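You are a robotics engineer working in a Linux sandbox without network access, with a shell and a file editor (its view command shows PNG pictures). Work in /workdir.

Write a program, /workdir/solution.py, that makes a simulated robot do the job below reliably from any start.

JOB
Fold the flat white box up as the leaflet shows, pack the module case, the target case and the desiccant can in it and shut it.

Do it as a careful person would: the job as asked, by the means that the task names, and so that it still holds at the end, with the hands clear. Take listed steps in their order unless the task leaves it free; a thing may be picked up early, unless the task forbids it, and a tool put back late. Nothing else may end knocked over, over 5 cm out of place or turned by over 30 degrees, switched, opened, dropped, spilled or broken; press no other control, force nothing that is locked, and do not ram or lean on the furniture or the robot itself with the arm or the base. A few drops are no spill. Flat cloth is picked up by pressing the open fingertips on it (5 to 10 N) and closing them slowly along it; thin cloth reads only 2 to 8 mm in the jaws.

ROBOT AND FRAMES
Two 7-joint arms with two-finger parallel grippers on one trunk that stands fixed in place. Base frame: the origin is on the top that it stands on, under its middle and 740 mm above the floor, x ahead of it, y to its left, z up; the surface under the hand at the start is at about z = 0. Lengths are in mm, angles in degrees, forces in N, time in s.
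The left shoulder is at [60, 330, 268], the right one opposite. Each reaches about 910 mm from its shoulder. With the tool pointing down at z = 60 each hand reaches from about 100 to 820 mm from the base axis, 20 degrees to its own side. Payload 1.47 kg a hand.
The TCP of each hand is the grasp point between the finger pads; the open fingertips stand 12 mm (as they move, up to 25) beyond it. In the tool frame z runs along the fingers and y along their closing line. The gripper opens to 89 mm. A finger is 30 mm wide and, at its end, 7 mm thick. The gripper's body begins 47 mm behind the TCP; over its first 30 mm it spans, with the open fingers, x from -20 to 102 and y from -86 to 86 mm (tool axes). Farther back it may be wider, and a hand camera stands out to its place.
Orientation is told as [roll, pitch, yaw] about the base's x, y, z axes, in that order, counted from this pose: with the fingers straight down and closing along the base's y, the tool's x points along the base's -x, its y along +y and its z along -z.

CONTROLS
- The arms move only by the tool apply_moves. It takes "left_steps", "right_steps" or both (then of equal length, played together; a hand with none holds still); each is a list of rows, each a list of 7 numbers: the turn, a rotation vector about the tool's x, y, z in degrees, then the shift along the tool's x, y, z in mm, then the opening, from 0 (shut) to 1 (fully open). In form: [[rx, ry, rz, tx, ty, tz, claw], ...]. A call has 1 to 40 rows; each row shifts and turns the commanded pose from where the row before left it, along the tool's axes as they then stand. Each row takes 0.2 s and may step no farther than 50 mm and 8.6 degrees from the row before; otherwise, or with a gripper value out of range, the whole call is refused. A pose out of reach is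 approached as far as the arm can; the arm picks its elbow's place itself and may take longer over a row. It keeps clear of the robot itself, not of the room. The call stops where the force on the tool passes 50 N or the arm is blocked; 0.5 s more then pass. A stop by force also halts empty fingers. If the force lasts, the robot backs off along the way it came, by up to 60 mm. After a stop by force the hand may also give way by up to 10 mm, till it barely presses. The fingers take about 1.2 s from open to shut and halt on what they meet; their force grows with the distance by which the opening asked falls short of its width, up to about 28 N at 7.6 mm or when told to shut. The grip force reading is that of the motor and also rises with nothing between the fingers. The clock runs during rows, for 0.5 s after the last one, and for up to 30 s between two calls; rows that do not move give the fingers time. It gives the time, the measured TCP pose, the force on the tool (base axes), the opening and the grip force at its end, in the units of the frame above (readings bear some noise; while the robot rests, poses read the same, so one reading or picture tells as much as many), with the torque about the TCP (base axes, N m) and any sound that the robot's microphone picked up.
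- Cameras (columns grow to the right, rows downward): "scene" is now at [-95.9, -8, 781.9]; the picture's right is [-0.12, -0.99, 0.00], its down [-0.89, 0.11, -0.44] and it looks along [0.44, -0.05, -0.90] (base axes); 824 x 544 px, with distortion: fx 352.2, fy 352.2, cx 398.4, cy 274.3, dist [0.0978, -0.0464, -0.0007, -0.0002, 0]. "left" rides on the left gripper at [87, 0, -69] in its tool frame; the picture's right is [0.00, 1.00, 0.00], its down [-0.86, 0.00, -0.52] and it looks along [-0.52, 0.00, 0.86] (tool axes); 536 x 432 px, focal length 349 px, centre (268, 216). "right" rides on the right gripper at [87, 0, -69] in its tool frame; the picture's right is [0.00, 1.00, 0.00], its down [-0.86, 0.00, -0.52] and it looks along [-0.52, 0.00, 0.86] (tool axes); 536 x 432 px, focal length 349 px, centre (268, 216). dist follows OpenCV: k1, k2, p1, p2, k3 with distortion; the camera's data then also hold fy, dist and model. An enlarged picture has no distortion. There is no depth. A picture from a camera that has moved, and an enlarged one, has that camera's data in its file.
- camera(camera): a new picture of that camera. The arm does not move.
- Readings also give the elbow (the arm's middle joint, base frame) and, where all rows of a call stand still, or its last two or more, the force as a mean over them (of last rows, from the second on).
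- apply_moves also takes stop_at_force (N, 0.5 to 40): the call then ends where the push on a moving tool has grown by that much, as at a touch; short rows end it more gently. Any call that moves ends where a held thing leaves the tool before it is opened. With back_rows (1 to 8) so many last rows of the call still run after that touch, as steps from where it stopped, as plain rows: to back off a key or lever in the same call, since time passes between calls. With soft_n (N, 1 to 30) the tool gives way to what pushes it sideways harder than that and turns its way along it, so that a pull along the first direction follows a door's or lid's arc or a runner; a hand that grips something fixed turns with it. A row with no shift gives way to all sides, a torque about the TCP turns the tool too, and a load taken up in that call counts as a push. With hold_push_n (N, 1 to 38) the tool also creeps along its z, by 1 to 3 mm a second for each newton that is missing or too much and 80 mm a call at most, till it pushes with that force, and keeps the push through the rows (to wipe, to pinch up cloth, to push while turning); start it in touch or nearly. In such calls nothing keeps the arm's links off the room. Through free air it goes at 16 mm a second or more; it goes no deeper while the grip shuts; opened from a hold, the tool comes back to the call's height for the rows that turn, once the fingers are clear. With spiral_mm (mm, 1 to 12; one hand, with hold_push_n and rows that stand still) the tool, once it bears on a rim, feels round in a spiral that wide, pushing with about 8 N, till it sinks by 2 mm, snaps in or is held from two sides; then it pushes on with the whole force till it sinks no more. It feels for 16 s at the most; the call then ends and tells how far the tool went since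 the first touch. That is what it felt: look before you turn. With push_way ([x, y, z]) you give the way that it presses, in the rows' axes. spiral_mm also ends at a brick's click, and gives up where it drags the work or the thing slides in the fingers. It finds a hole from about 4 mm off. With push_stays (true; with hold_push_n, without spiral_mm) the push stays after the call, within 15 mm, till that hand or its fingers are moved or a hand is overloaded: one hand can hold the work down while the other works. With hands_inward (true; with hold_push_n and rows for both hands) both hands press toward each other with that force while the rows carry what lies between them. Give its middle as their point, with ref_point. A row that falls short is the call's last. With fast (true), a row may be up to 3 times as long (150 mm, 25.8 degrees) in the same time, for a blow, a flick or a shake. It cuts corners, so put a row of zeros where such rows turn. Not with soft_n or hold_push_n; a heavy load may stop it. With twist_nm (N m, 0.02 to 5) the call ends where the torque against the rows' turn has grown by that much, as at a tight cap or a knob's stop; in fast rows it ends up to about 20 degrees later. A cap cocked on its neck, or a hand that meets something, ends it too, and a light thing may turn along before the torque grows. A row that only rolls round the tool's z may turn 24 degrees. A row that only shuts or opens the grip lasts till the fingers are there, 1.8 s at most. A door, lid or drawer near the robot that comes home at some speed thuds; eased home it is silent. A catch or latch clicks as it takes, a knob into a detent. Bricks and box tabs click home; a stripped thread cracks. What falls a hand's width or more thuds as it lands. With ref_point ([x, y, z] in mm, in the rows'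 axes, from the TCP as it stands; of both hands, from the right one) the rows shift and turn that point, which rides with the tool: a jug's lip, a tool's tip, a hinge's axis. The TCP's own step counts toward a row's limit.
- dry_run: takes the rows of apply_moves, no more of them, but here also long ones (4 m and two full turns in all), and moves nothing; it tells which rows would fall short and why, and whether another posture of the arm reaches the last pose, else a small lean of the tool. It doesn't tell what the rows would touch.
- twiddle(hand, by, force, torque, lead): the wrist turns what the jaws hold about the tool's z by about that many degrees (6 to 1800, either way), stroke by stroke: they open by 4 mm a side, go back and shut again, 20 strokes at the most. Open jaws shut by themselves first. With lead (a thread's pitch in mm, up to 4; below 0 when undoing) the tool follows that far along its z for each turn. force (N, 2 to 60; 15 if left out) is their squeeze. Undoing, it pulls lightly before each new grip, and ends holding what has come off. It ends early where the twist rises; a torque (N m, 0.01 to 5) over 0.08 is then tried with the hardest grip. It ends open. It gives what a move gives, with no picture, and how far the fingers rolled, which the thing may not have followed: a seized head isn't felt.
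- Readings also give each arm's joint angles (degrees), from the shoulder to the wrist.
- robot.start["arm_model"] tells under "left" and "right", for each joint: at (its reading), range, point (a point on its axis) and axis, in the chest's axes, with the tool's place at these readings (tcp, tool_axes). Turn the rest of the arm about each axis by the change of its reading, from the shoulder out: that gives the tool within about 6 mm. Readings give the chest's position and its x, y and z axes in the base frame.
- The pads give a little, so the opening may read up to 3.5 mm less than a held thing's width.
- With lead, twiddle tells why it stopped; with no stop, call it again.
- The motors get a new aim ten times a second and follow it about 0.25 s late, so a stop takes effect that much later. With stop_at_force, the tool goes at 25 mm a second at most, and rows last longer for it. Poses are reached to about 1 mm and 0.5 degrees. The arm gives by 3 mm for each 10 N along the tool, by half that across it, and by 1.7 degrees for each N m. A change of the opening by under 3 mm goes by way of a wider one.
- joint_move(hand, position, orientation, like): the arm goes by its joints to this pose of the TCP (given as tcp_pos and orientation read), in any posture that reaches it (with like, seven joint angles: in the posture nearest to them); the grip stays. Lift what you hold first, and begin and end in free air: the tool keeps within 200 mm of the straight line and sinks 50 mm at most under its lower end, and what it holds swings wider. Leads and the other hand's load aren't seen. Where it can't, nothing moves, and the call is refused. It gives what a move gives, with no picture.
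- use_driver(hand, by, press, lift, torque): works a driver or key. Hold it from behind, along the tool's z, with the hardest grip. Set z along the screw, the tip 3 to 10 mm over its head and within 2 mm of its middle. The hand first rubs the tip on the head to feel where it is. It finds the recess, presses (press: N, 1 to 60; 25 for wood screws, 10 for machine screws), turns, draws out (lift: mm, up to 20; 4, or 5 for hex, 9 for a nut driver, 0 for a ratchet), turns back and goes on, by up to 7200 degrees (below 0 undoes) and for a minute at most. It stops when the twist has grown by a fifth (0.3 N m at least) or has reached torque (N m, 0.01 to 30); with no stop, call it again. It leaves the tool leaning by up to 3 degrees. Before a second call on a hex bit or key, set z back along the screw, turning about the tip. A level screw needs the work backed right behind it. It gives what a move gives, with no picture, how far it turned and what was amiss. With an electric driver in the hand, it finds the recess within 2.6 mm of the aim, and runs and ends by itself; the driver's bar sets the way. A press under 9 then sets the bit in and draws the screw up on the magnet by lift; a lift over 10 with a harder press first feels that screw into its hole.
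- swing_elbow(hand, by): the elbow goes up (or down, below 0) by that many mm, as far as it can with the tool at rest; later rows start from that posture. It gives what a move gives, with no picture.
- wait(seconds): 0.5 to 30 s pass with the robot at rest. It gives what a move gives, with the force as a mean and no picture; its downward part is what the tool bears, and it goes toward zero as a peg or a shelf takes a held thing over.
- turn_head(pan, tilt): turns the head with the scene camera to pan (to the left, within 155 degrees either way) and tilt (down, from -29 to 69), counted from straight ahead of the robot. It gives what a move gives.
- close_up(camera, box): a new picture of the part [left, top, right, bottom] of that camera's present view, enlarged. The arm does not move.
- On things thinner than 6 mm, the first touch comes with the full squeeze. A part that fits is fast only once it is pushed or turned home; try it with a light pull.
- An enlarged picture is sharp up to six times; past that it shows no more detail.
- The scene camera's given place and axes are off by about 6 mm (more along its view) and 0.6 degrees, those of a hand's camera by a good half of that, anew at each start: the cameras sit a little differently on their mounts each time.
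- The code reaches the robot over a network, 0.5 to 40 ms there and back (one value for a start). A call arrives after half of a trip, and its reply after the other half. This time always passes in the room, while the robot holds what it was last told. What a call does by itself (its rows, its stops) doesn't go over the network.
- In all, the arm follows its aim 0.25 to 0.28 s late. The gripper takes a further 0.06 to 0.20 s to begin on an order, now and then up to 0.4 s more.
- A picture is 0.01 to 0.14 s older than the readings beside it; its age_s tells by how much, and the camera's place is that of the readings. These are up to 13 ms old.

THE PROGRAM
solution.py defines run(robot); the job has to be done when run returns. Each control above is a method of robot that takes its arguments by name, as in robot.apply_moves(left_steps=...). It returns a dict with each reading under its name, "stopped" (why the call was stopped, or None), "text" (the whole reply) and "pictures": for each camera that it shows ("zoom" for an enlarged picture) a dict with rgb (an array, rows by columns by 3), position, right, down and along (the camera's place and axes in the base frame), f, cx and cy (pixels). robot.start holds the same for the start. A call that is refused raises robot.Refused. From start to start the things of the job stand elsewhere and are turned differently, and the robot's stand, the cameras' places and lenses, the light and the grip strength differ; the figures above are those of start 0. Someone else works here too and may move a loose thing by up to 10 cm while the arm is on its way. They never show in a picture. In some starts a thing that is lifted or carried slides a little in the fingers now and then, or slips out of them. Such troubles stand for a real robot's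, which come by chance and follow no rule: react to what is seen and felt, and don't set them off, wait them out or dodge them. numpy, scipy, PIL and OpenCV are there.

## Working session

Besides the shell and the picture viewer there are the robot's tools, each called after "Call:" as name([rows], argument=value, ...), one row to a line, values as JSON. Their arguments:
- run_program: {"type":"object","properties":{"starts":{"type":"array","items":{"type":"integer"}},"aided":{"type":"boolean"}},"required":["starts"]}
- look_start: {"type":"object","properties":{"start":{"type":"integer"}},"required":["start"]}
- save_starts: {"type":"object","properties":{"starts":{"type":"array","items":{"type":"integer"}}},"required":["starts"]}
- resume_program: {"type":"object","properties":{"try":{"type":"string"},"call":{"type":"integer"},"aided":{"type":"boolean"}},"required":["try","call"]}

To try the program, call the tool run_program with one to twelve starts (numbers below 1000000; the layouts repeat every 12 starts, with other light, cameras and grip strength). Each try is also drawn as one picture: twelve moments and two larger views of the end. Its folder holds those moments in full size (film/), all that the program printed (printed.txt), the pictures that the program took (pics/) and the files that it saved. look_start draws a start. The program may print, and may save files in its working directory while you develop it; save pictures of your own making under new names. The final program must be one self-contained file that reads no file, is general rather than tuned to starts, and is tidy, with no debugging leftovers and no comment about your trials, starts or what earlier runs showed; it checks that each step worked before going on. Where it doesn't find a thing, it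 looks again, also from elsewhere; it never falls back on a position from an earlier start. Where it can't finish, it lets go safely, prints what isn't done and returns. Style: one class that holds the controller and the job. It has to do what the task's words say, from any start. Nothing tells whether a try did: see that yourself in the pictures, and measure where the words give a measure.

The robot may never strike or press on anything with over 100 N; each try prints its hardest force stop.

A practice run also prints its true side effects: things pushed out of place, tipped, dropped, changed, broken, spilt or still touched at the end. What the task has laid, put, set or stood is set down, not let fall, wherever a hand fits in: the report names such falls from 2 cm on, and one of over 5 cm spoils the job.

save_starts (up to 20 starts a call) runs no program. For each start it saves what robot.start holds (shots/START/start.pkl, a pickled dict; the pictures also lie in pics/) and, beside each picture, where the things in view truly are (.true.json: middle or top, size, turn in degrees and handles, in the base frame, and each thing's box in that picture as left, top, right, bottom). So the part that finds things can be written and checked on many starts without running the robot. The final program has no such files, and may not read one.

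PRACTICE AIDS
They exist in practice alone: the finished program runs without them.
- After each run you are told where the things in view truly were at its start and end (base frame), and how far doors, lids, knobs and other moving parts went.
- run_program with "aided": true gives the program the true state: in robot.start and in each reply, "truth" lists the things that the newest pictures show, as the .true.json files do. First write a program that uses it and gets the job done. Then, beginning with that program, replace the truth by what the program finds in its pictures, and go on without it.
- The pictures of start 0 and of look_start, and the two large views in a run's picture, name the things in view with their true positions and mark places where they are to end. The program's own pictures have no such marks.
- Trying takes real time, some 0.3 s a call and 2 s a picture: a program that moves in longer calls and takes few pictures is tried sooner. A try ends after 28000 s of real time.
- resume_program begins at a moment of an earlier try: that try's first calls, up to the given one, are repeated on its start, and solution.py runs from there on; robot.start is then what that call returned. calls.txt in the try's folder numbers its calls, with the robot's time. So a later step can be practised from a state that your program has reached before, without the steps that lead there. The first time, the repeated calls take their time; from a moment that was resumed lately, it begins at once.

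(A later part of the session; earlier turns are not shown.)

```bash
cd /workdir && sed -n 520,1000p solution.py
```

```text
        r, _, b = cv2.split(view["rgb"])
        can = name == CAN
        mask = view["orange"] if can else (view["light"] > 0.85) & (b < 1.15 * r) & (view["green"] < 0)
        for contour in cv2.findContours(np.uint8(mask), cv2.RETR_LIST, cv2.CHAIN_APPROX_NONE)[0]:
            if cv2.contourArea(contour, oriented=True) > -100:
                continue
            points = np.float32(self.cast(view, contour[:, 0], height))
            middle, size, yaw = cv2.minAreaRect(points)
            if not np.allclose(sorted(size, reverse=True), face, rtol=0.05, atol=2.5):
                continue
            pose = vec(*middle, yaw + 90 * (size[0] < size[1]))
            border = raised(placed(rim(face[0] + 7, face[1] + 7), pose), height)
            red, _, blue = np.median(self.sample(view, "rgb", border), axis=0)
            dark = np.median(self.sample(view, "light", border)) < 0.5
            own_colour = dark if name == "module case" else blue > 1.25 * red
            filled = cv2.contourArea(cv2.convexHull(points)) / np.prod(size)
            if 0.74 < filled < 0.87 if can else filled > 0.92 and own_colour:
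                return pose
        return None

    def spot_lying(self, view):
        """The can's place and the heading of its lid, if the view shows it lying on its side on the mat."""
        solid = ndimage.binary_opening((view["green"] < 0) & (view["light"] > 0.3) | view["orange"])
        labels = ndimage.label(np.pad(solid[2:-2, 2:-2], 2, constant_values=True))[0]
        for label in np.unique(labels[solid & view["orange"]]):
            points = self.cast(view, np.argwhere(labels == label)[:, ::-1], THINGS[CAN]["size"][0] / 2)
            lid = view["orange"][labels == label]
            middle, radius = cv2.minEnclosingCircle(np.float32(points))
            if 17 < radius < 25 and 0.04 < lid.mean() < 0.5:
                return vec(*middle, heading(points[lid].mean(0) - points.mean(0)))
        return None

    def spot_in(self, views, name):
        """The thing's pose in the nearest of the views that show it."""
        found = [(view, self.spot(view, name)) for view in views]
        found = [(np.linalg.norm(pose[:2] - view["eye"][:2]), *pose) for view, pose in found if pose is not None]
        return vec(*min(found)[1:]) if found else None

    def footprint(self, name, margin=0.0):
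        length, width, _ = THINGS[name]["size"]
        return covered(placed(rectangle(length + 2 * margin, width + 2 * margin), self.things[name]))

    def chart(self, views):
        """Notes which cells of the table are taken by the leaflet and by whatever else has to stay as it is."""
        mat, thin = np.zeros((2, *TABLE.shape[:2]), bool)
        for view in views:
            dark = view["light"] < 0.72 * cv2.morphologyEx(view["light"], cv2.MORPH_CLOSE, np.ones((9, 9)))
            amid_mat = cv2.blur(np.float32(view["green"] > 0), (21, 21)) > 0.7
            view["thin"] = cv2.dilate(np.float32(dark & amid_mat), None)
            mat |= self.sample(view, "green", raised(TABLE, 0)) > 0.05
            thin |= self.sample(view, "thin", raised(TABLE, 1)) > 0.5
        x, y = TABLE.transpose(2, 0, 1)
        mat = ndimage.binary_opening(mat, iterations=2)
        self.wall = x[mat.sum(1) > 0.3 * mat.sum(1).max()].max() + 2 * CELL
        half = np.array(FRONT_EDGE + SIDE_EDGE + LID_EDGE)
        blank = distance_to(covered(placed(np.vstack([half, half[::-1] * (-1, 1)]), self.box))) < 12
        loose = np.any([blank] + [self.footprint(name, 20) for name in self.things], axis=0)
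        self.taken = (thin | ~mat) & ~loose & (x > 150) & ((y < 300) | (x > 330))
        on_mat = covered(cv2.convexHull(np.float32(TABLE[mat]))[:, 0])
        self.leaflet = distance_to(distance_to(distance_to(self.taken & on_mat) < -50) < 60)

    def room(self, but=None):
        """For each cell of the table, how far it is from all that lies there but the box and this thing."""
        return distance_to(np.any([self.taken] + [self.footprint(n) for n in self.things if n != but], axis=0))

    def survey(self):
        """Looks the table over for the blank, the three things and the free room."""
        for hand, place, axes in (("left", ASIDE, tool(PARK["left"][1])), ("right", (400, -380, 340), tool(180))):
            self.move(hand, self.shifted(hand, UP * max(0, 330 - self.aim[hand][0][2]))[:2] + (0.0,))
            self.jump(hand, vec(*place), axes)
        views = [self.look_from(*spot) for spot in SURVEY[4::-1]]
        self.box, _ = self.search_box(views)
        self.box = self.calibrate("right", views)
        for spot in SURVEY[5:]:
            if any(self.spot_in(views, name) is None for name in THINGS):
                views.append(self.look_from(*spot))
        self.things = {name: self.spot_in(views, name) for name in THINGS}
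        for name, pose in self.things.items():
            if pose is None:
                raise Failure(f"the {name} was not found")
        self.chart(views)

    # ---------------------------------------------------------------- the box's frame

    @property
    def axes(self):
        return turn("z", self.box[2])

    def at(self, a, b, z, axes, width=0.0, point=(0.0, 0.0)):
        """The waypoint that puts this point of the fingertips' plane at (a, b, z) of the box."""
        place = vec(a, b, z) - axes @ vec(*point, tip_length(width))
        return vec(*self.box[:2], 0) + self.axes @ place, self.axes @ axes, width

    def where(self, hand):
        """Where the middle between the fingertips is now, in the box's frame."""
        place, axes = self.pose(hand)
        return (place + axes[:, 2] * tip_length(self.state[hand + "_width"]) - vec(*self.box[:2], 0)) @ self.axes

    def pin(self, hand, a, b, axes, push, height=85.0, brace=0.0):
        """Holds the box's floor down with shut fingers."""
        self.travel(hand, self.at(a, b, height - 30, axes), height)
        self.check_in_place()
        self.move(hand, self.at(a, b, CARD + 12, axes), step=15)
        self.move(hand, self.at(a, b, CARD, axes), step=3)
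        self.press(hand, push, brace)
        self.check_in_place()

    def press(self, hand, push, brace=0.0):
        """Strains the arm, by and by, till it pushes down with this force and sideways with this share of it."""
        self.holder, self.strain = hand, (push, brace)
        gain, last = vec(0.25, 0.25, 0.22), 0
        for _ in range(14):
            excess = self.force(hand) - push * (UP - brace)
            if -3 < excess[2] < 6 and np.abs(excess[:2]).max() < 4:
                break
            gain, last = np.where(excess * last < -9, gain / 2, gain), excess
            self.move_both({hand: [self.shifted(hand, np.clip(gain * excess, -2.3, 2.3))] * 3}, 1.2)
        if self.force(hand)[2] < 0.7 * push:
            raise Failure("the box could not be held down")

    def dwell(self, seconds):
        """Gives a bent crease the time to take a set."""
        if self.call("wait", seconds=seconds)["stopped"]:
            raise Failure("a hand was pushed too hard")

    def unpin(self, hand):
        self.holder = None
        place, (_, axes, width) = self.pose(hand)[0], self.aim[hand]
        self.move(hand, (place, axes, width), (place + 12 * UP, axes, width), step=6)
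        self.settle(hand)

    # ---------------------------------------------------------------- folding flat panels

    def edge_spot(self, crease, outward, yaw):
        """A function (out, z) that gives the waypoint with a finger's back that far out from the crease."""
        def spot(out, z):
            return self.at(*(crease + (out + PLATE) * outward), z, tool(yaw))
        return spot

    def resistance(self, hand, spot):
        """How hard the hand is pushed away from the crease."""
        return self.force(hand) @ (spot(1, 0)[0] - spot(0, 0)[0])

    def meet_edge(self, hand, spot, reach, push):
        """Slides a finger over the mat till it presses on a panel's edge with this force.

        Gives how far out the finger is then aimed and how far the arm gives for each newton, or None if the finger
        slipped over the edge."""
        self.move(hand, spot(reach + 5, 20), spot(reach + 5, 6), step=8)
        self.move(hand, spot(reach + 5, 0), step=1.5)
        out = reach - 1
        for _ in range(8):
            self.move(hand, *[self.aim[hand]] * 2, *[spot(out, 0)] * 3, step=1, hold_push_n=2.5)
            (place, axes), aim, force = self.pose(hand), self.aim[hand], self.resistance(hand, spot)
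            given = np.linalg.norm((place - aim[0] + tip_length(0) * (axes - aim[1])[:, 2])[:2])
            give = np.clip(given / max(force, 1), 0.25, 0.8)
            if self.where(hand)[2] > 1.7 and force < 0.3 * push:
                break
            out -= np.clip(give * (push - force), -5, 5)
            if abs(push - force) < 2.5:
                return out, give
        return None

    def lift_panel(self, hand, spot, path):
        """Takes a flat panel up by friction on its edge, through these (out, z, push), as far as that holds."""
        reach, _, push = path[0]
        self.travel(hand, spot(reach + 5, 20), 75)
        touch = self.meet_edge(hand, spot, reach, push)
        if touch:
            out, give = touch
            self.move(hand, *[spot(out + x - reach + give * (push - force), z) for x, z, force in path], step=3)
        self.move(hand, spot(reach + 8, 0.9 * reach), step=8)
        self.settle(hand)

    @staticmethod
    def on_panel(angle, reach, margin=8.0):
        """Where the fingertip has to be (out from the crease, up from it) for its back to bend a panel so far."""
        along, normal = unit(angle), unit(angle - 90)
        step = vec(BAR - PLATE, -BAR_START)
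        if angle < 90:
            place = reach * along + step - (0, margin)
        else:
            place = (reach - margin) * along + step + normal * max(0.0, -normal @ step)
        return place + normal * (CARD / 2 - vec(3.0, 1.5))

    def push_over(self, hand, spot, top, seconds):
        """Bends a wall that stands off the table on to this angle for a while, and tells whether it was felt."""
        self.move(hand, spot(WALL + 8, 20), spot(WALL + 6, 3), step=10)
        arc = [self.on_panel(angle, WALL) for angle in np.linspace(20, top, 9)]
        arc = [spot(out, max(2.5, z + CARD / 2)) for out, z in arc]
        self.move(hand, *arc, step=4)
        felt = np.linalg.norm(self.force(hand)) > 3
        if felt:
            self.dwell(seconds)
        self.move(hand, *arc[:2:-1], step=6)
        return felt

    # ---------------------------------------------------------------- the sides and their ears

    def stance(self, sides):
        """Chooses which of the sides to raise, the hands' roles and their places, for the most room all round."""
        room, choices = self.room(), []
        for side, (hand, holder), b in product(sides, (HANDS, HANDS[::-1]), (-58, -30, 0, 30, 58)):
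            for yaw in (90, 270):
                spot = self.edge_spot(vec(side * SIDE, b), vec(side, 0), yaw)
                ends = [self.margin(hand, spot(out, 35)) for out in (-20, WALL + 7)]
                lifter = np.vstack([body for _, body in ends])
                gap = min(ends[0][0], ends[1][0], 3 * room[cells(spot(WALL + 7 + BAR, 0)[0][:2])] + 15)
                for pin_yaw, lean in product((0, 90, 180, 270), (-20, -10, 0, 10, 20)) if gap > -20 else ():
                    pin = -64 * side, b, tool(pin_yaw, -5 * side, lean)
                    margin, body = self.margin(holder, self.at(*pin[:2], 35, pin[2]))
                    score = min(gap, margin, cdist(body, lifter).min() - 110, 30) - 0.2 * abs(lean) - 0.02 * abs(b)
                    choices.append((score, side, hand, spot, holder, pin))
        if not choices:
            raise Failure("there is no room to get at the sides")
        return max(choices, key=lambda choice: choice[0])[1:]

    def margin(self, hand, waypoint):
        """How much room the arm has to spare at this waypoint, and points along it."""
        place, axes, _ = waypoint
        elbow, body = self.body(hand, waypoint)
        wrist = place - WRIST * axes[:, 2] - self.shoulder(hand)
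        from_stop = 180 - abs(self.bearing(hand, waypoint)[0] - heading(wrist) - 180)
        lens = place + axes @ (102, 0, -62)
        return min(440 - elbow[1], np.hypot(*wrist[:2]) - 220, cdist(body, MAST).min() - 75, 2 * from_stop - 15,
                   self.leaflet[cells(lens[:2])] + 0.4 * lens[2]), body

    def raise_side(self, sides):
        side, hand, spot, holder, pin = self.stance(sides)
        height = 45 if len(self.untouched_sides) == 2 else 75
        for each in HANDS[::-1]:
            self.park(each)
        if spot(0, 0)[0][0] < self.box[0]:
            self.travel(hand, spot(WALL + 7, 35), height)
        self.pin(holder, *pin, 29, height, 0.2 * side * self.axes[:, 0])
        for tried in range(TRIES):
            if tried or side in self.untouched_sides:
                self.untouched_sides.discard(side)
                self.lift_panel(hand, spot, SIDE_LIFT)
            if self.push_over(hand, spot, 141, 10):
                break
        else:
            raise Failure("a side would not come up")
        self.low_sides.discard(side)
        self.unpin(holder)
        for each in sorted(HANDS, key=lambda h: -self.aim[h][0][0]):
            self.park(each, height if each == holder else 75)

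    def plan_slide(self, wrist):
        """Poses that lead the blank to the work place past all else, with room for the wrist over this point of it."""
        places = np.reshape(np.meshgrid(np.arange(80, 330, 10), np.arange(-200, 300, 10)), (2, -1)).T
        points = along_edges(*both(FRONT_EDGE + SIDE_EDGE + LID_EDGE))[0][::2]
        points[:, 0] = np.clip(points[:, 0], *[side * (130 if side in self.low_sides else 100) for side in (-1, 1)])
        sheet = np.reshape(np.meshgrid(np.arange(-100, 101, 25), np.arange(-150, 301, 25)), (2, -1)).T
        room, feet = self.room(), [(0, 0)] + [self.shoulder(hand)[:2] for hand in HANDS]
        foot_room = cdist(TABLE.reshape(-1, 2), feet).min(1).reshape(room.shape)
        yaw = (self.box[2] + 90) % 360 - 90
        yaws = np.linspace(yaw, 0, int(max(abs(yaw) / 5, np.linalg.norm(self.box[:2] - self.work[:2]) / 15)) + 3)
        hops, cost, back = cdist(places, places) ** 2, np.sum((places - self.box[:2]) ** 2, axis=1), []
        for yaw in yaws[1:-1]:
            under, hold = cells(places[:, None] + placed(points, (0, 0, yaw))), places + placed(wrist, (0, 0, yaw))
            off_mast, _, off_base = cdist(feet, hold)
            lacks = [14 - room[under].min(1), 105 - off_mast, 85 - hold[:, 0], 250 - off_base]
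            overlap = np.maximum(0, 55 - foot_room[cells(places[:, None] + placed(sheet, (0, 0, yaw)))]).sum(1)
            options = cost + 100 * np.sum(np.maximum(0, lacks) ** 2, axis=0) + 10 * overlap + hops
            back.append(options.argmin(1))
            cost = options.min(1)
        index, path = cdist(places, [self.work[:2]]).argmin(), [self.work[:2]]
        for choice in back[::-1]:
            index = choice[index]
            path.append(places[index])
        path = np.array(path + [self.box[:2]])[::-1]
        path[1:-1] = (path[:-2] + 2 * path[1:-1] + path[2:]) / 4
        return np.column_stack([path, yaws])

    def carry(self):
        """Takes the blank by a standing side and brings it toward the work place, as far as one grip allows."""
        hand = "right"
        side = max({1, -1} - self.low_sides, key=lambda s: s * self.axes[0, 0])
        a, b, lean = side * (SIDE + 2.5), 40, 10 * side
        path = self.plan_slide((a + 4.7 * lean, b))
        path, yaw = (path, 270) if path[0, 2] < 110 else (path[path[:, 2] > 15], 90)
        axes, lifted = tool(yaw, lean), turn("x", 2) @ tool(yaw, lean)
        self.travel(hand, self.at(a + 3 * side, b, 52, axes, 40))
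        self.check_in_place()
        if self.feel(hand, self.at(a, b, 18, axes, 40), force=5, step=5):
            raise Failure("the fingers did not go over the side")
        self.move(hand, self.at(a, b, 14, axes))
        self.pinch(hand, CARD, "the side")
        self.move(hand, self.at(a, b, 31, lifted), step=6)
        waypoints = []
        for self.box in path:
            waypoints.append(self.at(a, b, 31, lifted))
        for leg in np.array_split(np.arange(len(path)), len(path) // 10 + 1):
            self.move(hand, *[waypoints[k] for k in leg], step=10, angle=3, laden=True)
            self.settle(hand)
        self.move(hand, self.at(a, b, 14, axes), step=6)
        self.grip(hand, 30)
        self.move(hand, self.shifted(hand, 50 * UP))

    def pinch(self, hand, thickness, what, within=3.0):
        """Shuts the fingers and makes sure that they hold something of this thickness."""
        self.grip(hand, 0)
        if not max(1.0, thickness - within) < self.state[hand + "_width"] < thickness + within:
            raise Failure(f"{what} is not between the fingers")

    def astray(self):
        return np.linalg.norm(self.box[:2] - self.work[:2]) > 8 or abs(heading(self.axes[:, 0])) > 3

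    def bring_in(self):
        """Sees to it that the blank lies square at the work place, and gives a view of it there."""
        for _ in range(5):
            view = self.locate()
            if not self.astray():
                return view
            self.carry()
        raise Failure("the blank could not be brought to the work place")

    def side_stands(self, view, side):
        a, z = WALL * unit(58) + (SIDE, CARD / 2)
        return self.shows_mat(view, (side * a, -60, z), (side * a, 60, z))

    def match_hands(self):
        """Has the left hand look at the blank too, so that both hands agree on where it is."""
        for hand in HANDS[::-1]:
            self.park(hand)
        shift = placed((0, 60), self.box) - placed((0, 60), self.calibrate("left", []))
        if np.linalg.norm(shift) > 7:
            self.mount["left"] = np.zeros(6)
            raise Failure("the hands do not agree on where the blank is")
        self.bias["left"][:2] += shift
        self.settle("left")

    def fold_sides(self):
        if len(self.low_sides) == 2:
            self.raise_side(self.low_sides)
        for _ in range(4):
            view = self.bring_in()
            if not self.mount["left"].any():
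                self.match_hands()
            low = self.low_sides or [side for side in (1, -1) if not self.side_stands(view, side)]
            if not low:
                return
            self.raise_side(low)
        raise Failure("the sides do not stay up")

    def ear_angle(self, view, side, end):
        """How far the ear is folded in, by where its cut edge shows; 0 if that is not seen."""
        angles = np.arange(0, 130, 2)
        cos, sin = unit(angles[:, None])
        out, up = np.array([(10, 15, 20, 25, 30, 35, 40), (37, 37, 37, 37, 35.5, 33.5, 31)])
        a, z = np.tensordot(np.column_stack([unit(80), unit(170)]), np.broadcast_arrays(up, out * sin), 1)
        points = np.dstack([side * (a + SIDE), end * (EAR + out * cos), z + CARD / 2])
        scores = self.sample(view, "cut", points @ self.axes.T + (*self.box[:2], 0)).mean(1)
        return angles[scores.argmax()] if scores.max() > 0.06 else 0

    def fold_ear(self, hand, side, end):
        """Sweeps an ear round with the fingertip ahead and rising, as it jams if it is tipped onto the floor."""
        path = []
        for angle, lean in np.linspace((-30, 9), (146, 0), 10):
            along, normal = vec(-side, end) * unit(90 - angle), vec(side, end) * unit(angle)
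            near = tool(180 + 45 * end, np.interp(angle, (-30, 30, 60), (0, -6, 0)), -lean * end)
            axes = tool(180 + 80 * end, *4 * normal) if side > 0 else near
            reach = max(np.array([(HALF_FINGER, PLATE), (8, BAR)]) @ np.abs(normal @ axes[:2, :2]))
            place = vec(side * (SIDE + 2), end * EAR) + 32 * along + (reach + CARD / 2 - 1) * normal
            path.append(self.at(*place, np.interp(angle, (0, 80, 146), (9, 21, 17)), axes))
        self.travel(hand, path[0], 76)
        if not self.move_both({hand: path}, 5, stop_at_force=7):
            self.dwell(5)
            self.move(hand, *path[:3:-1], step=8)

    def fold_ears(self, end):
        """Folds both ears in at the back (end 1) or at the front (end -1)."""
        hand, holder = HANDS[::end]
        self.hold_blank(holder, 16)
        unfolded = (-1, 1)
        for _ in range(3):
            for side in unfolded:
                self.fold_ear(hand, side, end)
            view = self.look_from(*placed((50, 95 * end), self.box), 190, hand=hand)
            pose, share = self.fit_box([view], self.box)
            if share < 0.15:
                raise Failure("the box has shifted")
            self.box = pose
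            unfolded = [side for side in (-1, 1) if self.ear_angle(view, side, end) < 65]
            if not unfolded:
                return
        raise Failure("the ears do not stay in")

    def hold_blank(self, hand, push):
        """Has this hand hold the blank down from its own end, while the other one waits."""
        end = 1 if hand == "left" else -1
        if self.holder == hand:
            return self.press(hand, push)
        if self.holder:
            self.unpin(self.holder)
        elif self.astray():
            self.bring_in()
        self.park(HANDS[::end][1], 80)
        self.pin(hand, self.off_middle(), 25 * end, tool(180, 0, 19 * end), push)

    # ---------------------------------------------------------------- the front wall

    def crease_roll(self):
        """Bends the inner wall up over the front wall's top crease, as a handle to raise the front wall by."""
        hand, spot = "right", self.edge_spot(vec(self.off_middle(), -END - WALL), vec(0, -1), 180)
        for _ in range(TRIES):
            self.hold_blank("left", 26)
            self.flat_front = False
            self.lift_panel(hand, spot, ROLL_LIFT)
            self.travel(hand, spot(50, 4), 0)
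            self.move(hand, *[spot(*point) for point in ROLL_PUSH], step=3)
            if self.resistance(hand, spot) > 2:
                self.dwell(4)
                return self.move(hand, spot(25, 20), spot(30, 60), step=10)
        raise Failure("the inner wall did not bend")

    def off_middle(self):
        """How far from its middle the front wall is worked on, for the right wrist to keep clear of its base."""
        return np.clip(255 - self.box[0], 0, 25)

    def lift_front(self):
        """Takes the inner wall between the fingers and draws the front wall up by it."""
        hand = "right"

        def held(angle, slip=0.0, width=0.0):
            lean = angle / 4.5
            b, z = vec(-END, CARD / 2) + WALL * unit(180 - angle) + (16 + slip - angle / 50) * unit(90 - lean)
            return self.at(0, b, z, tool(180, 0, lean), width)

        self.hold_blank("left", 26)
        self.travel(hand, self.at(0, -121, 56, tool(180), 50), 0)
        self.move(hand, held(0, width=50), step=10)
        self.grip(hand, 5)
        self.pinch(hand, CARD + 1, "the inner wall", 4)
        self.move(hand, *map(held, (20, 40, 60, 72)), step=4, angle=2)
        for slip in range(0, 10, 2):
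            self.move(hand, held(76, slip), step=1)
            if self.force(hand)[2] < 0:
                break
        if self.state[hand + "_width"] < 1:
            raise Failure("the inner wall slipped from the fingers")
        self.dwell(2)
        self.move(hand, held(60, slip - 1), held(48, slip - 1), step=6)
        self.grip(hand, 50)
        self.move(hand, self.at(0, -100, 76, tool(180), 50), step=10)

    def raise_front(self):
        """Pushes the front wall upright, so that it springs back no farther than halfway."""
        hand, spot = "right", self.edge_spot(vec(0, -END), vec(0, -1), 180)
        self.hold_blank("left", 26)
        self.travel(hand, spot(WALL + 12, 70), 0)
        if not self.push_over(hand, spot, 96, 5):
            raise Failure("the front wall would not come up")
        self.park(hand, 0)
        self.check_in_place()

    def astride(self, far, near):
        """The waypoint that puts the fingertips' outer edges at these two (a, z) over the back ears."""
        span, (a, z) = vec(*far) - near, (vec(*far) + near) / 2
        return self.at(a, EAR + 5, z, tool(270, -heading(span)), min(OPEN, np.linalg.norm(span) - 2 * PLATE))

    def hold_sides(self):
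        """Presses both back ears down, one after the other, which draws the sides upright."""
        hand = "left"
        self.travel(hand, self.astride((55, 56), (-46, 62)))
        self.move(hand, self.astride((55, 40), (-46, 46)), step=5)
        self.move(hand, self.astride((47, 30.2), (-53.7, 41)), step=2)
        self.move(hand, self.astride((47, 30.2), (-53.7, 39)), self.astride((47, 30.2), (-46, 30.5)), step=0.8)
        self.move(hand, *[self.aim[hand]] * 3, hold_push_n=5, push_stays=True)
        if self.where(hand)[2] < 22:
            raise Failure("the fingers missed the back ears")

    def outer_pad(self, b, z, lean, width):
        """The waypoint with the tip of the front-side finger's pad at (b, z), the wrist leaning to the front."""
        return self.at(self.off_middle(), b, z, tool(180, 0, -lean), width, (0, width / 2))

    def roll_in(self):
        """Rolls the inner wall over the front ears and ends with both walls between the fingers."""
        hand, outer = "right", self.outer_pad
        self.travel(hand, outer(-150, 50, 8, 33))
```

```bash
cd /workdir && sed -n 1000,1483p solution.py
```

```text
        self.travel(hand, outer(-150, 50, 8, 33))
        self.unpin("left")
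        self.hold_sides()
        self.move(hand, outer(-128, 47, 20, 33), step=8, angle=4)
        self.move(hand, outer(-117, 45, 25, 33), outer(-97, 30, 25, 33), outer(-85, 31, 25, 33),
                  outer(-84, 29, 12, 31), outer(-83, 26, 0, 28), step=3, angle=2.5)
        self.move(hand, outer(-83, 20, 0, 23), outer(-83, 15, 0, 19), outer(-83, 7, 0, 22), step=1.5)
        self.pinch(hand, 20, "the rolled wall", 12)

    def lock_front(self):
        """Rolls the inner wall in and draws it on till its tabs drop into their slots."""
        hand = "right"
        self.raise_front()
        self.roll_in()
        self.grip("left", 50)
        self.unpin("left")
        self.pin("left", self.off_middle(), 25, tool(180, 0, 20), 30)
        for _ in range(9):
            self.move(hand, self.shifted(hand, self.axes @ vec(0, -3, 0.7)), step=1)
            if self.state[hand + "_width"] < 11:
                break
        self.move(hand, self.pose(hand) + (0.0,), step=4)
        self.grip(hand, 30)
        self.dwell(1.5)
        self.move(hand, self.shifted(hand, 50 * UP))
        self.unpin("left")
        self.park("left")
        if not self.shows_mat(self.locate(), (-50, -END - 9, RIM), (50, -END - 9, RIM)):
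            raise Failure("the front wall did not lock")
        self.tray = True

    # ---------------------------------------------------------------- the lid

    def hold_front(self, x, y, z=26.0):
        """Takes the tray by its front wall, down to this height, slides it square to (x, y) and keeps hold of it."""
        hand = "right"
        self.travel(hand, self.at(0, -EAR, 55, tool(180), 30), 80)
        self.check_in_place()
        if self.feel(hand, self.at(0, -EAR, z, tool(180), 30), force=5, step=5):
            raise Failure("the fingers did not go over the front wall")
        self.pinch(hand, 3 * CARD, "the front wall")
        self.box = vec(x, y, 0)
        self.move(hand, self.at(0, -EAR, z + 0.5, tool(180)), step=8, angle=3)

    def let_go(self):
        self.grip("right", 30)
        self.move("right", self.shifted("right", 45 * UP))

    def slide_tray(self, x, y):
        """Sees to it that the tray stands square at (x, y), and gives a view of it there."""
        for _ in range(4):
            if np.linalg.norm(self.box[:2] - (x, y)) > 12 or abs(heading(self.axes[:, 0])) > 4:
                self.hold_front(x, y)
                self.let_go()
            view = self.locate()
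            if np.linalg.norm(self.box[:2] - (x, y)) <= 12 and abs(heading(self.axes[:, 0])) <= 4:
                return view
        raise Failure("the tray could not be slid into place")

    def crease_back(self):
        """Tips the tray up over its back crease while the lid lies on the table."""
        hand = "right"

        def tipped(angle):
            place = vec(0, END, CARD / 2) + turn("x", -angle) @ vec(0, -EAR - END, 6)
            return self.at(*place, tool(180, 0, angle + min(3, angle / 3)))

        self.hold_front(*self.work[:2] + LID_SHIFT, 8)
        self.move(hand, *map(tipped, (3, 6, 10, 14, 18, 22, 26, 32, 40, 46, 52, 58)), step=7, angle=3)
        self.dwell(4)
        self.move(hand, *map(tipped, range(54, -1, -6)), step=12, angle=4)
        if self.state[hand + "_width"] < 2 * CARD:
            raise Failure("the tray slipped from the fingers")
        self.let_go()

    def fetch_lid(self, overbend=False):
        """Hooks the rear finger behind the leaning lid and draws it upright."""
        hand = "left"

        def pad(angle, out, rise):
            b, z = LID_TOP * unit(angle) + (END + out, rise)
            return self.at(45, b, z, tool(180), 50, (0, -25))

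        if not self.holder:
            self.slide_tray(*self.work[:2] + LID_SHIFT)
            self.pin("right", 0, -12, tool(180, 0, -12), 28)
        self.press("right", 28)
        self.travel(hand, pad(22, 8, -15), 190)
        self.move(hand, *[pad(angle, 2, -15) for angle in range(25, 90, 8)], step=14)
        if overbend:
            self.move(hand, pad(98, 2, -15), step=10)
            self.dwell(4)
            self.move(hand, pad(89, 2, -15), step=10)

    def behind_lid(self, a, z, width=50.0):
        return self.at(a, LID_PLANE + 1.5, z, tool(180), width, (0, -width / 2))

    def bend_wing(self, side):
        """Pinches a flat wing and turns it in."""
        hand = "left"

        def held(angle, width=0.0):
            spin = turn("z", -side * angle)
            return self.at(*(vec(side * WING, LID_PLANE, 160) + spin @ vec(23 * side, 0, 0)), spin @ tool(180), width)

        self.fetch_lid(overbend=side > 0)
        beside = [self.behind_lid(side * a, z) for a, z in ((68, 207), (82, 185), (92, 160), (105.5, 160))]
        self.move(hand, *beside, step=12)
        self.move(hand, held(0, 6), step=4)
        self.pinch(hand, CARD, "the wing")
        self.move(hand, *map(held, np.linspace(14, 100, 7)), angle=6)
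        self.flat_wings.remove(side)
        self.dwell(4)
        self.move(hand, held(85), held(65), angle=6)
        self.grip(hand, 25)
        self.move(hand, self.shifted(hand, 50 * UP))

    def fold_wing(self, side):
        """Doubles a wing right over onto the lid, so that it springs back to a little more than square."""
        hand = "left"

        def astride(rear, front, z):
            span = vec(*front) - (rear, 0)
            width = np.linalg.norm(span)
            axes = tool(180 + side * (90 - heading(span)))
            return self.at(side * (WING + rear), LID_PLANE + 1.5, z, axes, width, (-side * HALF_FINGER, -width / 2))

        if side in self.flat_wings:
            self.bend_wing(side)
        self.fetch_lid()
        self.move(hand, astride(-22, (20, 38), 207), step=12)
        self.move(hand, astride(-12, (28, 35), 190), astride(-10, (30, 32), 160), step=6)
        for rear, front in (-10, (23, 16)), (-12, (5, 16)), (-17, (-7, 20)), (-21, (-18, 17)):
            self.move(hand, astride(rear, front, 160), step=2, angle=4)
        pushed = self.force(hand)
        self.move(hand, astride(-24, (-24, 10), 160), step=1.5)
        if max(side * force @ self.axes[:, 0] for force in (pushed, self.force(hand))) < 1.5:
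            raise Failure("the wing slipped past the finger")
        self.pinch(hand, 2 * CARD + 1, "the doubled wing")
        self.dwell(4)
        self.move(hand, astride(-16, (-14, 50), 160), step=3)
        self.move(hand, astride(-26, (-26, 50), 207), astride(-26, (-26, 50), 235), step=10)
        self.park(hand, 250)
        self.unpin("right")

    def bend_flap(self):
        hand = "left"

        def held(wall, lid, lean, width=0.0):
            b, z = vec(END, CARD / 2) + WALL * unit(wall) + LID * unit(wall + lid) + 6 * unit(90 + lean)
            return self.at(30, b, z, tool(180, 0, -lean), width, (0, min(0, (CARD - width) / 2)))

        self.fetch_lid()
        self.raise_elbow(hand)
        self.move(hand, self.behind_lid(30, 207), self.behind_lid(30, 199), step=12)
        self.move(hand, held(83, 7, 0, 6), step=4)
        self.pinch(hand, CARD, "the flap")
        self.move(hand, held(69, 7, 10), held(55, 7, 21), held(41, 7, 32), held(28, 5, 44), step=10)
        self.dwell(4)
        if self.state[hand + "_width"] < 1:
            raise Failure("the flap slipped from the fingers")
        self.move(hand, held(40, 3, 17), step=10)
        self.grip(hand, 40)
        self.move(hand, self.shifted(hand, -45 * self.aim[hand][1][:, 2]))
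        self.park(hand, 200)
        self.unpin("right")

    # ---------------------------------------------------------------- the things

    def floor(self, name):
        """The height of what the thing stands on, which is the mat or the tray's floor."""
        return CARD * (self.tray and np.abs(((self.things[name] - self.box) @ self.axes)[:2]).max() < SIDE)

    def find(self, name):
        """Looks for the thing where it last was, and then all over the table."""
        base = self.shoulder("right")[:2]
        out = self.things[name][:2] - base + (30, 0)
        above = base + np.clip(np.linalg.norm(out), 290, 420) * unit(heading(out))
        lean = np.interp(np.linalg.norm(out), (420, 560), (0, -22))
        for spot in [(*above, 320, 180 + heading(out) / 2, lean)] + SURVEY[1:] + SURVEY[:1]:
            view = self.look_from(*spot)
            pose = self.spot(view, name)
            if pose is not None:
                self.things[name] = pose
                return
            if name == CAN and self.stand_up(self.spot_lying(view)):
                return
            self.give_way()
        raise Failure(f"the {name} was not found")

    def skirt(self, goal, height=120.0, **options):
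        """Travels among the things; beside the leaflet the right hand keeps to lines through its arm's base."""
        base = self.shoulder("right")[:2]
        for place, axes, _ in (self.aim["right"], goal):
            if place[0] > base[0] + 290 and place[2] < 280:
                via = vec(*base + 290 * unit(heading(place[:2] - base)), height)
                self.travel("right", (via, axes, goal[2]), max(height, self.aim["right"][0][2]), **options)
        self.travel("right", goal, height, **options)

    def grasp(self, name, lean, lift=0.0, spin=0.0):
        """The waypoint with the open fingers round the thing, or so far above it; lean is toward the camera."""
        (x, y, yaw), width, floor = self.things[name], THINGS[name]["size"][1], self.floor(name)
        axes = turn("z", yaw + spin) @ tool(0, -lean)
        tips = vec(x, y, floor + 5.5 + 13.5 * abs(unit(lean)[1]) + lift)
        return tips - tip_length(width) * axes[:, 2], axes, width + (11 if floor else 22)

    def approach(self, name, ways):
        """Of these (spin, lean), takes the one that leaves the hand the most room to take the thing; gives the lean."""
        room, choices = self.room(but=name), []
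        if self.tray:
            room = np.minimum(room, np.abs(distance_to(covered(placed(rectangle(2 * SIDE, 2 * EAR), self.box)))) - 5)
        for spin, lean in ways:
            place, axes, width = waypoint = self.grasp(name, lean, spin=spin)
            fingers = placed(rim(2 * HALF_FINGER, width + 2 * BAR), self.things[name] + (0, 0, spin))
            housing = place + np.array([(-55, 0, -100), (0, -70, -50), (0, 70, -50)]) @ axes.T
            gap = min(self.margin("right", waypoint)[0], room[cells(fingers)].min() + 20,
                      min(self.leaflet[cells(housing[:, :2])]) + 15, 2 * self.off_wall(waypoint), 25)
            choices.append((gap - (0.1 * lean if lean >= 0 else 5 - 0.2 * lean) - 0.3 * axes[1, 0], spin, lean))
        _, spin, lean = max(choices)
        self.things[name] = self.things[name] + (0, 0, spin)
        return lean

    def take(self, name, lean):
        """Lowers the open fingers round the thing as far as they go, and shuts them."""
        hand = "right"
        self.move(hand, self.grasp(name, lean, 45), step=12)
        if self.feel(hand, self.grasp(name, lean), force=4, step=4):
            self.move(hand, self.shifted(hand, 3 * UP))
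        self.pinch(hand, THINGS[name]["size"][1] - 1.5, "the " + name, 3.5)
        self.load = name, lean

    def nudge_out(self, name):
        """Pushes a thing that lies too near the wall to be taken away from it, aslant, by its farthest corner."""
        hand, pose = "right", self.things[name]
        x, y = max(map(tuple, placed(rectangle(*THINGS[name]["size"][:2]), pose)))
        side = np.sign(y - pose[1])
        axes = tool(-37 * side, -25)
        corner = vec(min(x - 2, self.wall - 15), y + 8 * side, 12) - tip_length(0) * axes[:, 2]
        self.skirt((corner + (0, 20 * side, 25), axes, 0.0))
        path = [(corner + (-out, along * side, 0), axes, 0.0) for out, along in ((0, 20), (0, 0), (60, -60))]
        self.move_both({hand: path}, 5, stop_at_force=6)
        self.move(hand, self.shifted(hand, vec(0, 5 * side, 40)))

    def pick(self, name):
        """Takes the thing, after a last look from close above it, and gives the hand's lean."""
        spins = range(0, 360, 15 if name == CAN else 180)
        for looks in range(8):
            lean = self.approach(name, product(spins, (0, 10, -10, -20, -30)))
            last = self.things[name]
            if self.off_wall(self.grasp(name, lean)) < 0:
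                self.nudge_out(name)
            else:
                self.skirt(self.grasp(name, lean, 60))
                pose = self.spot(self.snapshot("right"), name, self.floor(name))
                pose = last if pose is None and looks else pose
                if pose is not None and np.linalg.norm(pose[:2] - last[:2]) < 20:
                    turned = 0 if name == CAN else (pose[2] - last[2] + 90) % 180 - 90
                    self.things[name] = vec(*pose[:2], last[2] + turned)
                    self.take(name, lean)
                    return lean
            self.find(name)
        raise Failure(f"the {name} could not be taken")

    def stand_up(self, pose):
        """If the can lies on its side at this pose, takes it aslant and tilts it back onto its foot."""
        if pose is not None:
            self.things[CAN] = pose
            lean = self.approach(CAN, [(180, 28), (0, -34)])
            self.skirt(self.grasp(CAN, lean, 60))
            self.take(CAN, lean)
            self.put_aside(CAN, -6 - lean)
        return pose is not None

    def bring(self, name, lean, pose, lift):
        """Carries the thing to this pose, so high above what it is to stand on."""
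        self.things[name] = pose
        goal = self.grasp(name, lean, lift)[:2] + (0.0,)
        self.skirt(goal, goal[0][2], laden=True)

    def off_centre(self, name, lift):
        """How far (x, y) a case that is held over the tray sits off the fingers' middle, by where its end shows."""
        length, width, _ = THINGS[name]["size"]
        way, steps = -unit(self.things[name][2]), np.arange(-22, 80)
        points = raised(self.things[name][:2] + steps[:, None] * way, CARD + lift)
        red, _, blue = self.sample(self.snapshot("right"), "rgb", points).T + 1
        pale = np.log(red * red / blue)
        ends = steps[:-4][pale[4:] - pale[:-4] > 0.8]
        return way * np.clip(ends[-1] - length / 2, -length / 2, length / 2) if len(ends) and length > width else 0

    def set_down(self, name, lean):
        """Lowers the thing till it stands at its place, and lets go."""
        hand = "right"
        self.move(hand, self.grasp(name, lean, 20)[:2] + (0.0,), step=8, laden=True)
        self.feel(hand, self.grasp(name, lean, -5)[:2] + (0.0,))
        self.load = None
        self.grip(hand, THINGS[name]["size"][1] + 9)
        self.move(hand, self.shifted(hand, 55 * UP))

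    @staticmethod
    def free_place(points, wish, room, allowed=True):
        """The place nearest to the wish at which a thing with this outline has room."""
        places = TABLE[::2, ::2][np.broadcast_to(allowed, TABLE.shape[:2])[::2, ::2]]
        places = places[np.linalg.norm(places - wish, axis=1) < 400]
        lack = np.maximum(0, -room[cells(places[:, None] + points)].min(1))
        return places[np.argmin(np.linalg.norm(places - wish, axis=1) + 20 * lack)]

    def put_aside(self, name, lean):
        """Sets the thing that is held down at a free place that is out of the way and easy to reach."""
        pose, base = self.things[name], self.shoulder("right")[:2]
        wrist = -WRIST * self.grasp(name, lean)[1][:2, 2]
        handy = (np.linalg.norm(TABLE + wrist - base, axis=2) > 275) & (TABLE[..., 0] > 200) & (self.leaflet > 90)
        points = placed(rim(*THINGS[name]["size"][:2]), (0, 0, pose[2]))
        room = np.minimum(self.room(but=name) - 22, self.work_room() - 20)
        place = self.free_place(points, base + 300 * unit(heading(pose[:2] - base)), room, handy)
        self.bring(name, lean, vec(*place, pose[2] + heading(place - base) - heading(pose[:2] - base)), OVER_THINGS)
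        self.set_down(name, lean)

    def work_room(self):
        """For each cell of the table, how far it is from the room that the folding takes."""
        return distance_to(covered(placed(rectangle(290, 510) + (0, 65), self.work)))

    def clear_space(self):
        """Chooses the work place, with room for the fingers round the blank, and takes the things out of it."""
        points = np.vstack([along_edges(*both(FRONT_EDGE + SIDE_EDGE + LID_EDGE))[0][::2],
                            [(150, 0), (132, -110), (132, 110)], np.linspace((-15, -180), (42, -180), 20)])
        self.work = vec(*self.free_place(points, WORK, distance_to(self.taken) - 5), 0)
        for name in THINGS:
            if self.work_room()[self.footprint(name)].min() < 5:
                self.put_aside(name, self.pick(name))

    def packed(self, view, name):
        """Whether the view shows the thing lying on the tray's floor, clear of the ways of the wings and the flap."""
        pose = self.spot(view, name, CARD)
        if pose is None:
            return False
        self.things[name] = pose
        corners = (placed(rectangle(*THINGS[name]["size"][:2]), pose) - self.box[:2]) @ self.axes[:2, :2]
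        return np.all(np.abs(corners - (0, 6)) < (78, 71))

    def put_in(self, name):
        self.placed.discard(name)
        lean = self.pick(name)
        if lean < 0:
            self.put_aside(name, lean)
            lean = self.pick(name)
        square, home = self.box[2] + 90, placed(THINGS[name]["home"], self.box)
        if np.linalg.norm(self.things[name][:2] - self.box[:2]) > 190:
            self.bring(name, lean, vec(*placed((36, -180), self.box), square), OVER_THINGS)
        self.bring(name, lean, vec(*home, square), OVER_RIM)
        self.check_in_place()
        self.bring(name, lean, vec(*home - self.off_centre(name, OVER_RIM), square), OVER_RIM)
        self.set_down(name, lean)
        self.placed.add(name)

    def pack(self):
        for _ in range(len(THINGS) + 3):
            view = self.slide_tray(*PACKING)
            missing = [name for name in THINGS if not (self.packed(view, name) and name in self.placed)]
            if not missing:
                return
            self.put_in(missing[0])
        raise Failure(f"the {missing[0]} does not lie in the tray")

    # ---------------------------------------------------------------- shutting

    def shut(self):
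        back, front = "left", "right"

        def behind(angle):
            b, z = (WALL + LID) * unit(angle) + (END + BAR + 2, -20)
            return self.at(45, b, z, tool(180))

        def on_lid(gap, along, lean=0.0, width=0.0, a=0.0):
            b, z = vec(END, WALL + CARD / 2) + along * unit(180 - gap) + CARD / 2 * unit(90 - gap)
            return self.at(a, b, z, tool(180, 0, lean), width, (0, width / 2 + PLATE * (gap > lean)))

        def astride(lean, b=84.5):
            return self.at(0, b, 31, tool(180, 0, lean), OPEN, (0, -OPEN / 2))

        def guide(b, z=49.5, lean=10.0):
            return self.at(15, b, z, tool(90, 0, -lean), 0, (-HALF_FINGER, 0))

        self.pack()
        self.hold_front(*PACKING)
        self.park(back)
        self.travel(back, behind(28), 190)
        self.move(back, *map(behind, range(32, 90, 8)), step=12)
        self.move(back, on_lid(80, 130, 5, a=45), on_lid(70, 130, 12, a=45), on_lid(62, 130, 16, a=45), step=8)
        self.grip(front, 20)
        self.move(front, self.at(0, -EAR, 48, tool(180), 20), self.at(0, -120, 55, tool(180, 0, -10)), step=10)
        self.travel(front, guide(-95, 20, 20), 70)
        self.move(front, guide(-83.5, 20, 20), step=4)
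        for gap in (52, 45, 38):
            self.move(back, on_lid(gap, 130, 16, a=gap - 20), step=8)
        self.move(back, on_lid(28, 90, 18, 50), on_lid(20, 66, 22, OPEN), astride(19, 95), step=8)
        self.move(back, astride(18.5), step=3)
        self.move(front, guide(-100, 30, 20), guide(-105), step=8)
        for b in (-75, -64):
            self.move(front, guide(b), step=3)
        for lean in (15, 13, 11):
            self.move(back, astride(lean), angle=1)
        if self.force(back)[2] > 18:
            raise Failure("the lid does not go down")
        for b in (-68, -72, -85):
            self.move(front, guide(b), step=3)
        self.move(front, guide(-85, 76), guide(-40, 76), step=12)
        self.move(front, guide(-40, 56), step=4)
        self.move(back, self.shifted(back, 40 * UP + 15 * self.axes[:, 1]), step=8)
        self.move(front, guide(-40, 47), step=1.5)
        self.dwell(6)
        self.move(front, guide(-40, 70), step=6)
        self.park(back)
        self.check_shut()

    def check_shut(self):
        """Makes sure that the mat shows close before and behind the box, and close over the front of its lid."""
        above = self.locate()
        aslant = self.look_from(*self.above_box(55, -40), 150)
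        self.park("right")
        ends_clear = [self.shows_mat(above, (-50, b, RIM), (50, b, RIM)) for b in (-END - 7, END + 13)]
        lid_down = self.shows_mat(aslant, (-WING, -68, RIM + 10), (-WING, -45, RIM + 10))
        if not (all(ends_clear) and lid_down):
            raise Failure("the lid does not stay down with its flap inside")

    # ---------------------------------------------------------------- the job

    def withdraw(self):
        """Sets down what is being carried, lets go of everything and brings both hands clear."""
        hands, self.holder = sorted(HANDS, key=lambda h: h != self.holder), None
        self.settle(*HANDS)
        if self.load and self.state["right_width"] > 15:
            with suppress(Failure, self.robot.Refused):
                self.put_aside(*self.load)
        elif self.load:
            self.things[self.load[0]][:2] = self.aim["right"][0][:2]
        self.load = None
        for hand in hands:
            with suppress(Failure, self.robot.Refused):
                if 1 < self.state[hand + "_width"] < 70:
                    self.grip(hand, max(self.state[hand + "_width"] + 16, 55 * (self.aim[hand][0][2] > 150)))
                self.move(hand, self.shifted(hand, 65 * UP), step=12)
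                self.settle(hand)
        for hand in 2 * sorted(HANDS, key=lambda h: -self.aim[h][0][0]):
            with suppress(Failure, self.robot.Refused):
                x, _, z = self.aim[hand][0]
                self.park(hand, 300 if x > 400 else z)

    def attempt(self, step, *args):
        """Does a step; if it goes wrong, lets go, finds the box again and begins the step anew."""
        for tried in range(ATTEMPTS):
            try:
                if tried and self.work is not None:
                    self.locate()
                return step(*args)
            except (Failure, self.robot.Refused, ValueError, cv2.error) as trouble:
                self.withdraw()
                if tried == ATTEMPTS - 1:
                    raise Failure(str(trouble)) from trouble
                print(f"Beginning a step anew because {trouble}.")

    def run(self):
        stages = {
            "finding the box and the things to pack": [(self.survey,), (self.clear_space,)],
            "folding the sides up": [(self.fold_sides,)],
            "folding the ears in": [(self.fold_ears, 1), (self.fold_ears, -1)],
            "raising the front wall": [(self.crease_roll,), (self.lift_front,)],
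            "locking the front wall": [(self.lock_front,)],
            "raising the lid": [(self.crease_back,)],
            "folding the wings and the flap": [(self.fold_wing, 1), (self.fold_wing, -1), (self.bend_flap,)],
            "packing": [(self.pack,)],
            "shutting the box": [(self.shut,)],
        }
        for done, steps in enumerate(stages.values()):
            try:
                for step in steps:
                    self.attempt(*step)
            except Failure as trouble:
                print(f"Stopped because {trouble}. Not done: {', '.join(list(stages)[done:])}.")
                return
        print("The box is folded, packed and shut.")


def run(robot):
    BoxPacker(robot).run()
```

View /tmp/a.png

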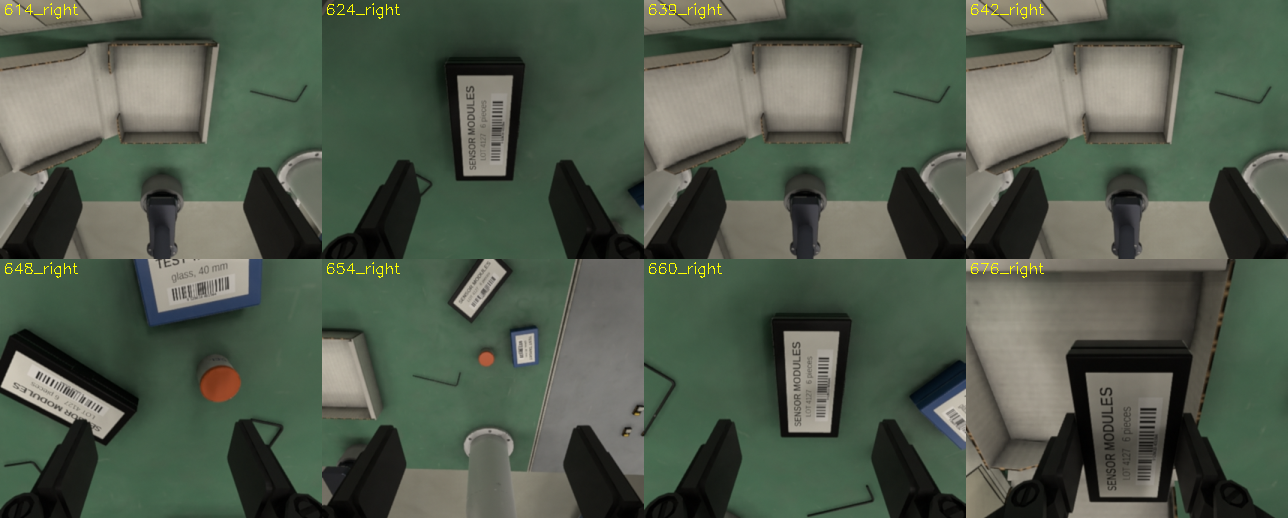

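View /tmp/b.png

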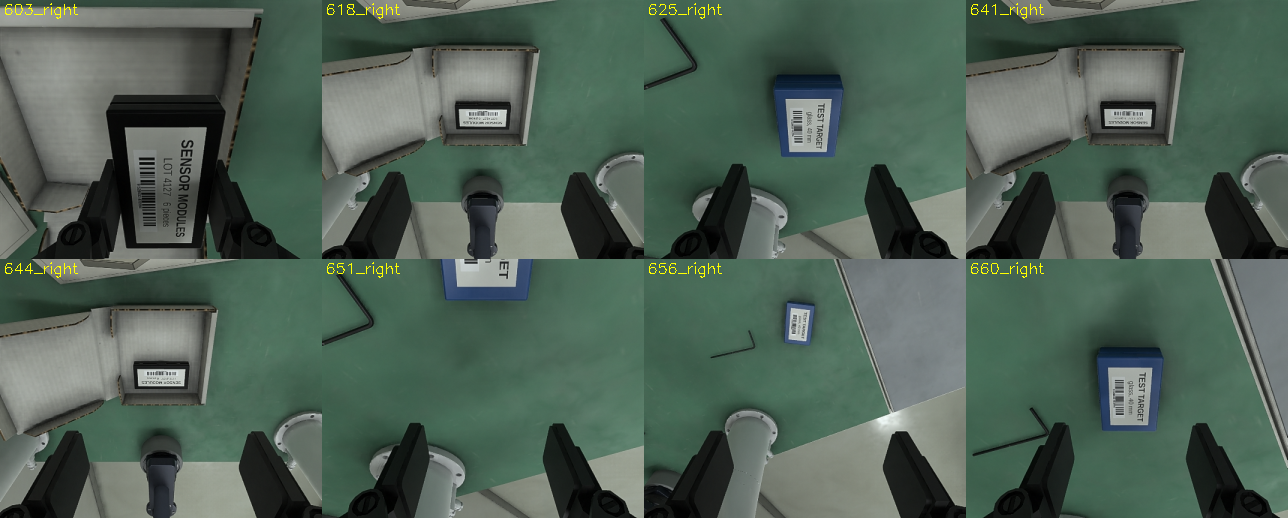

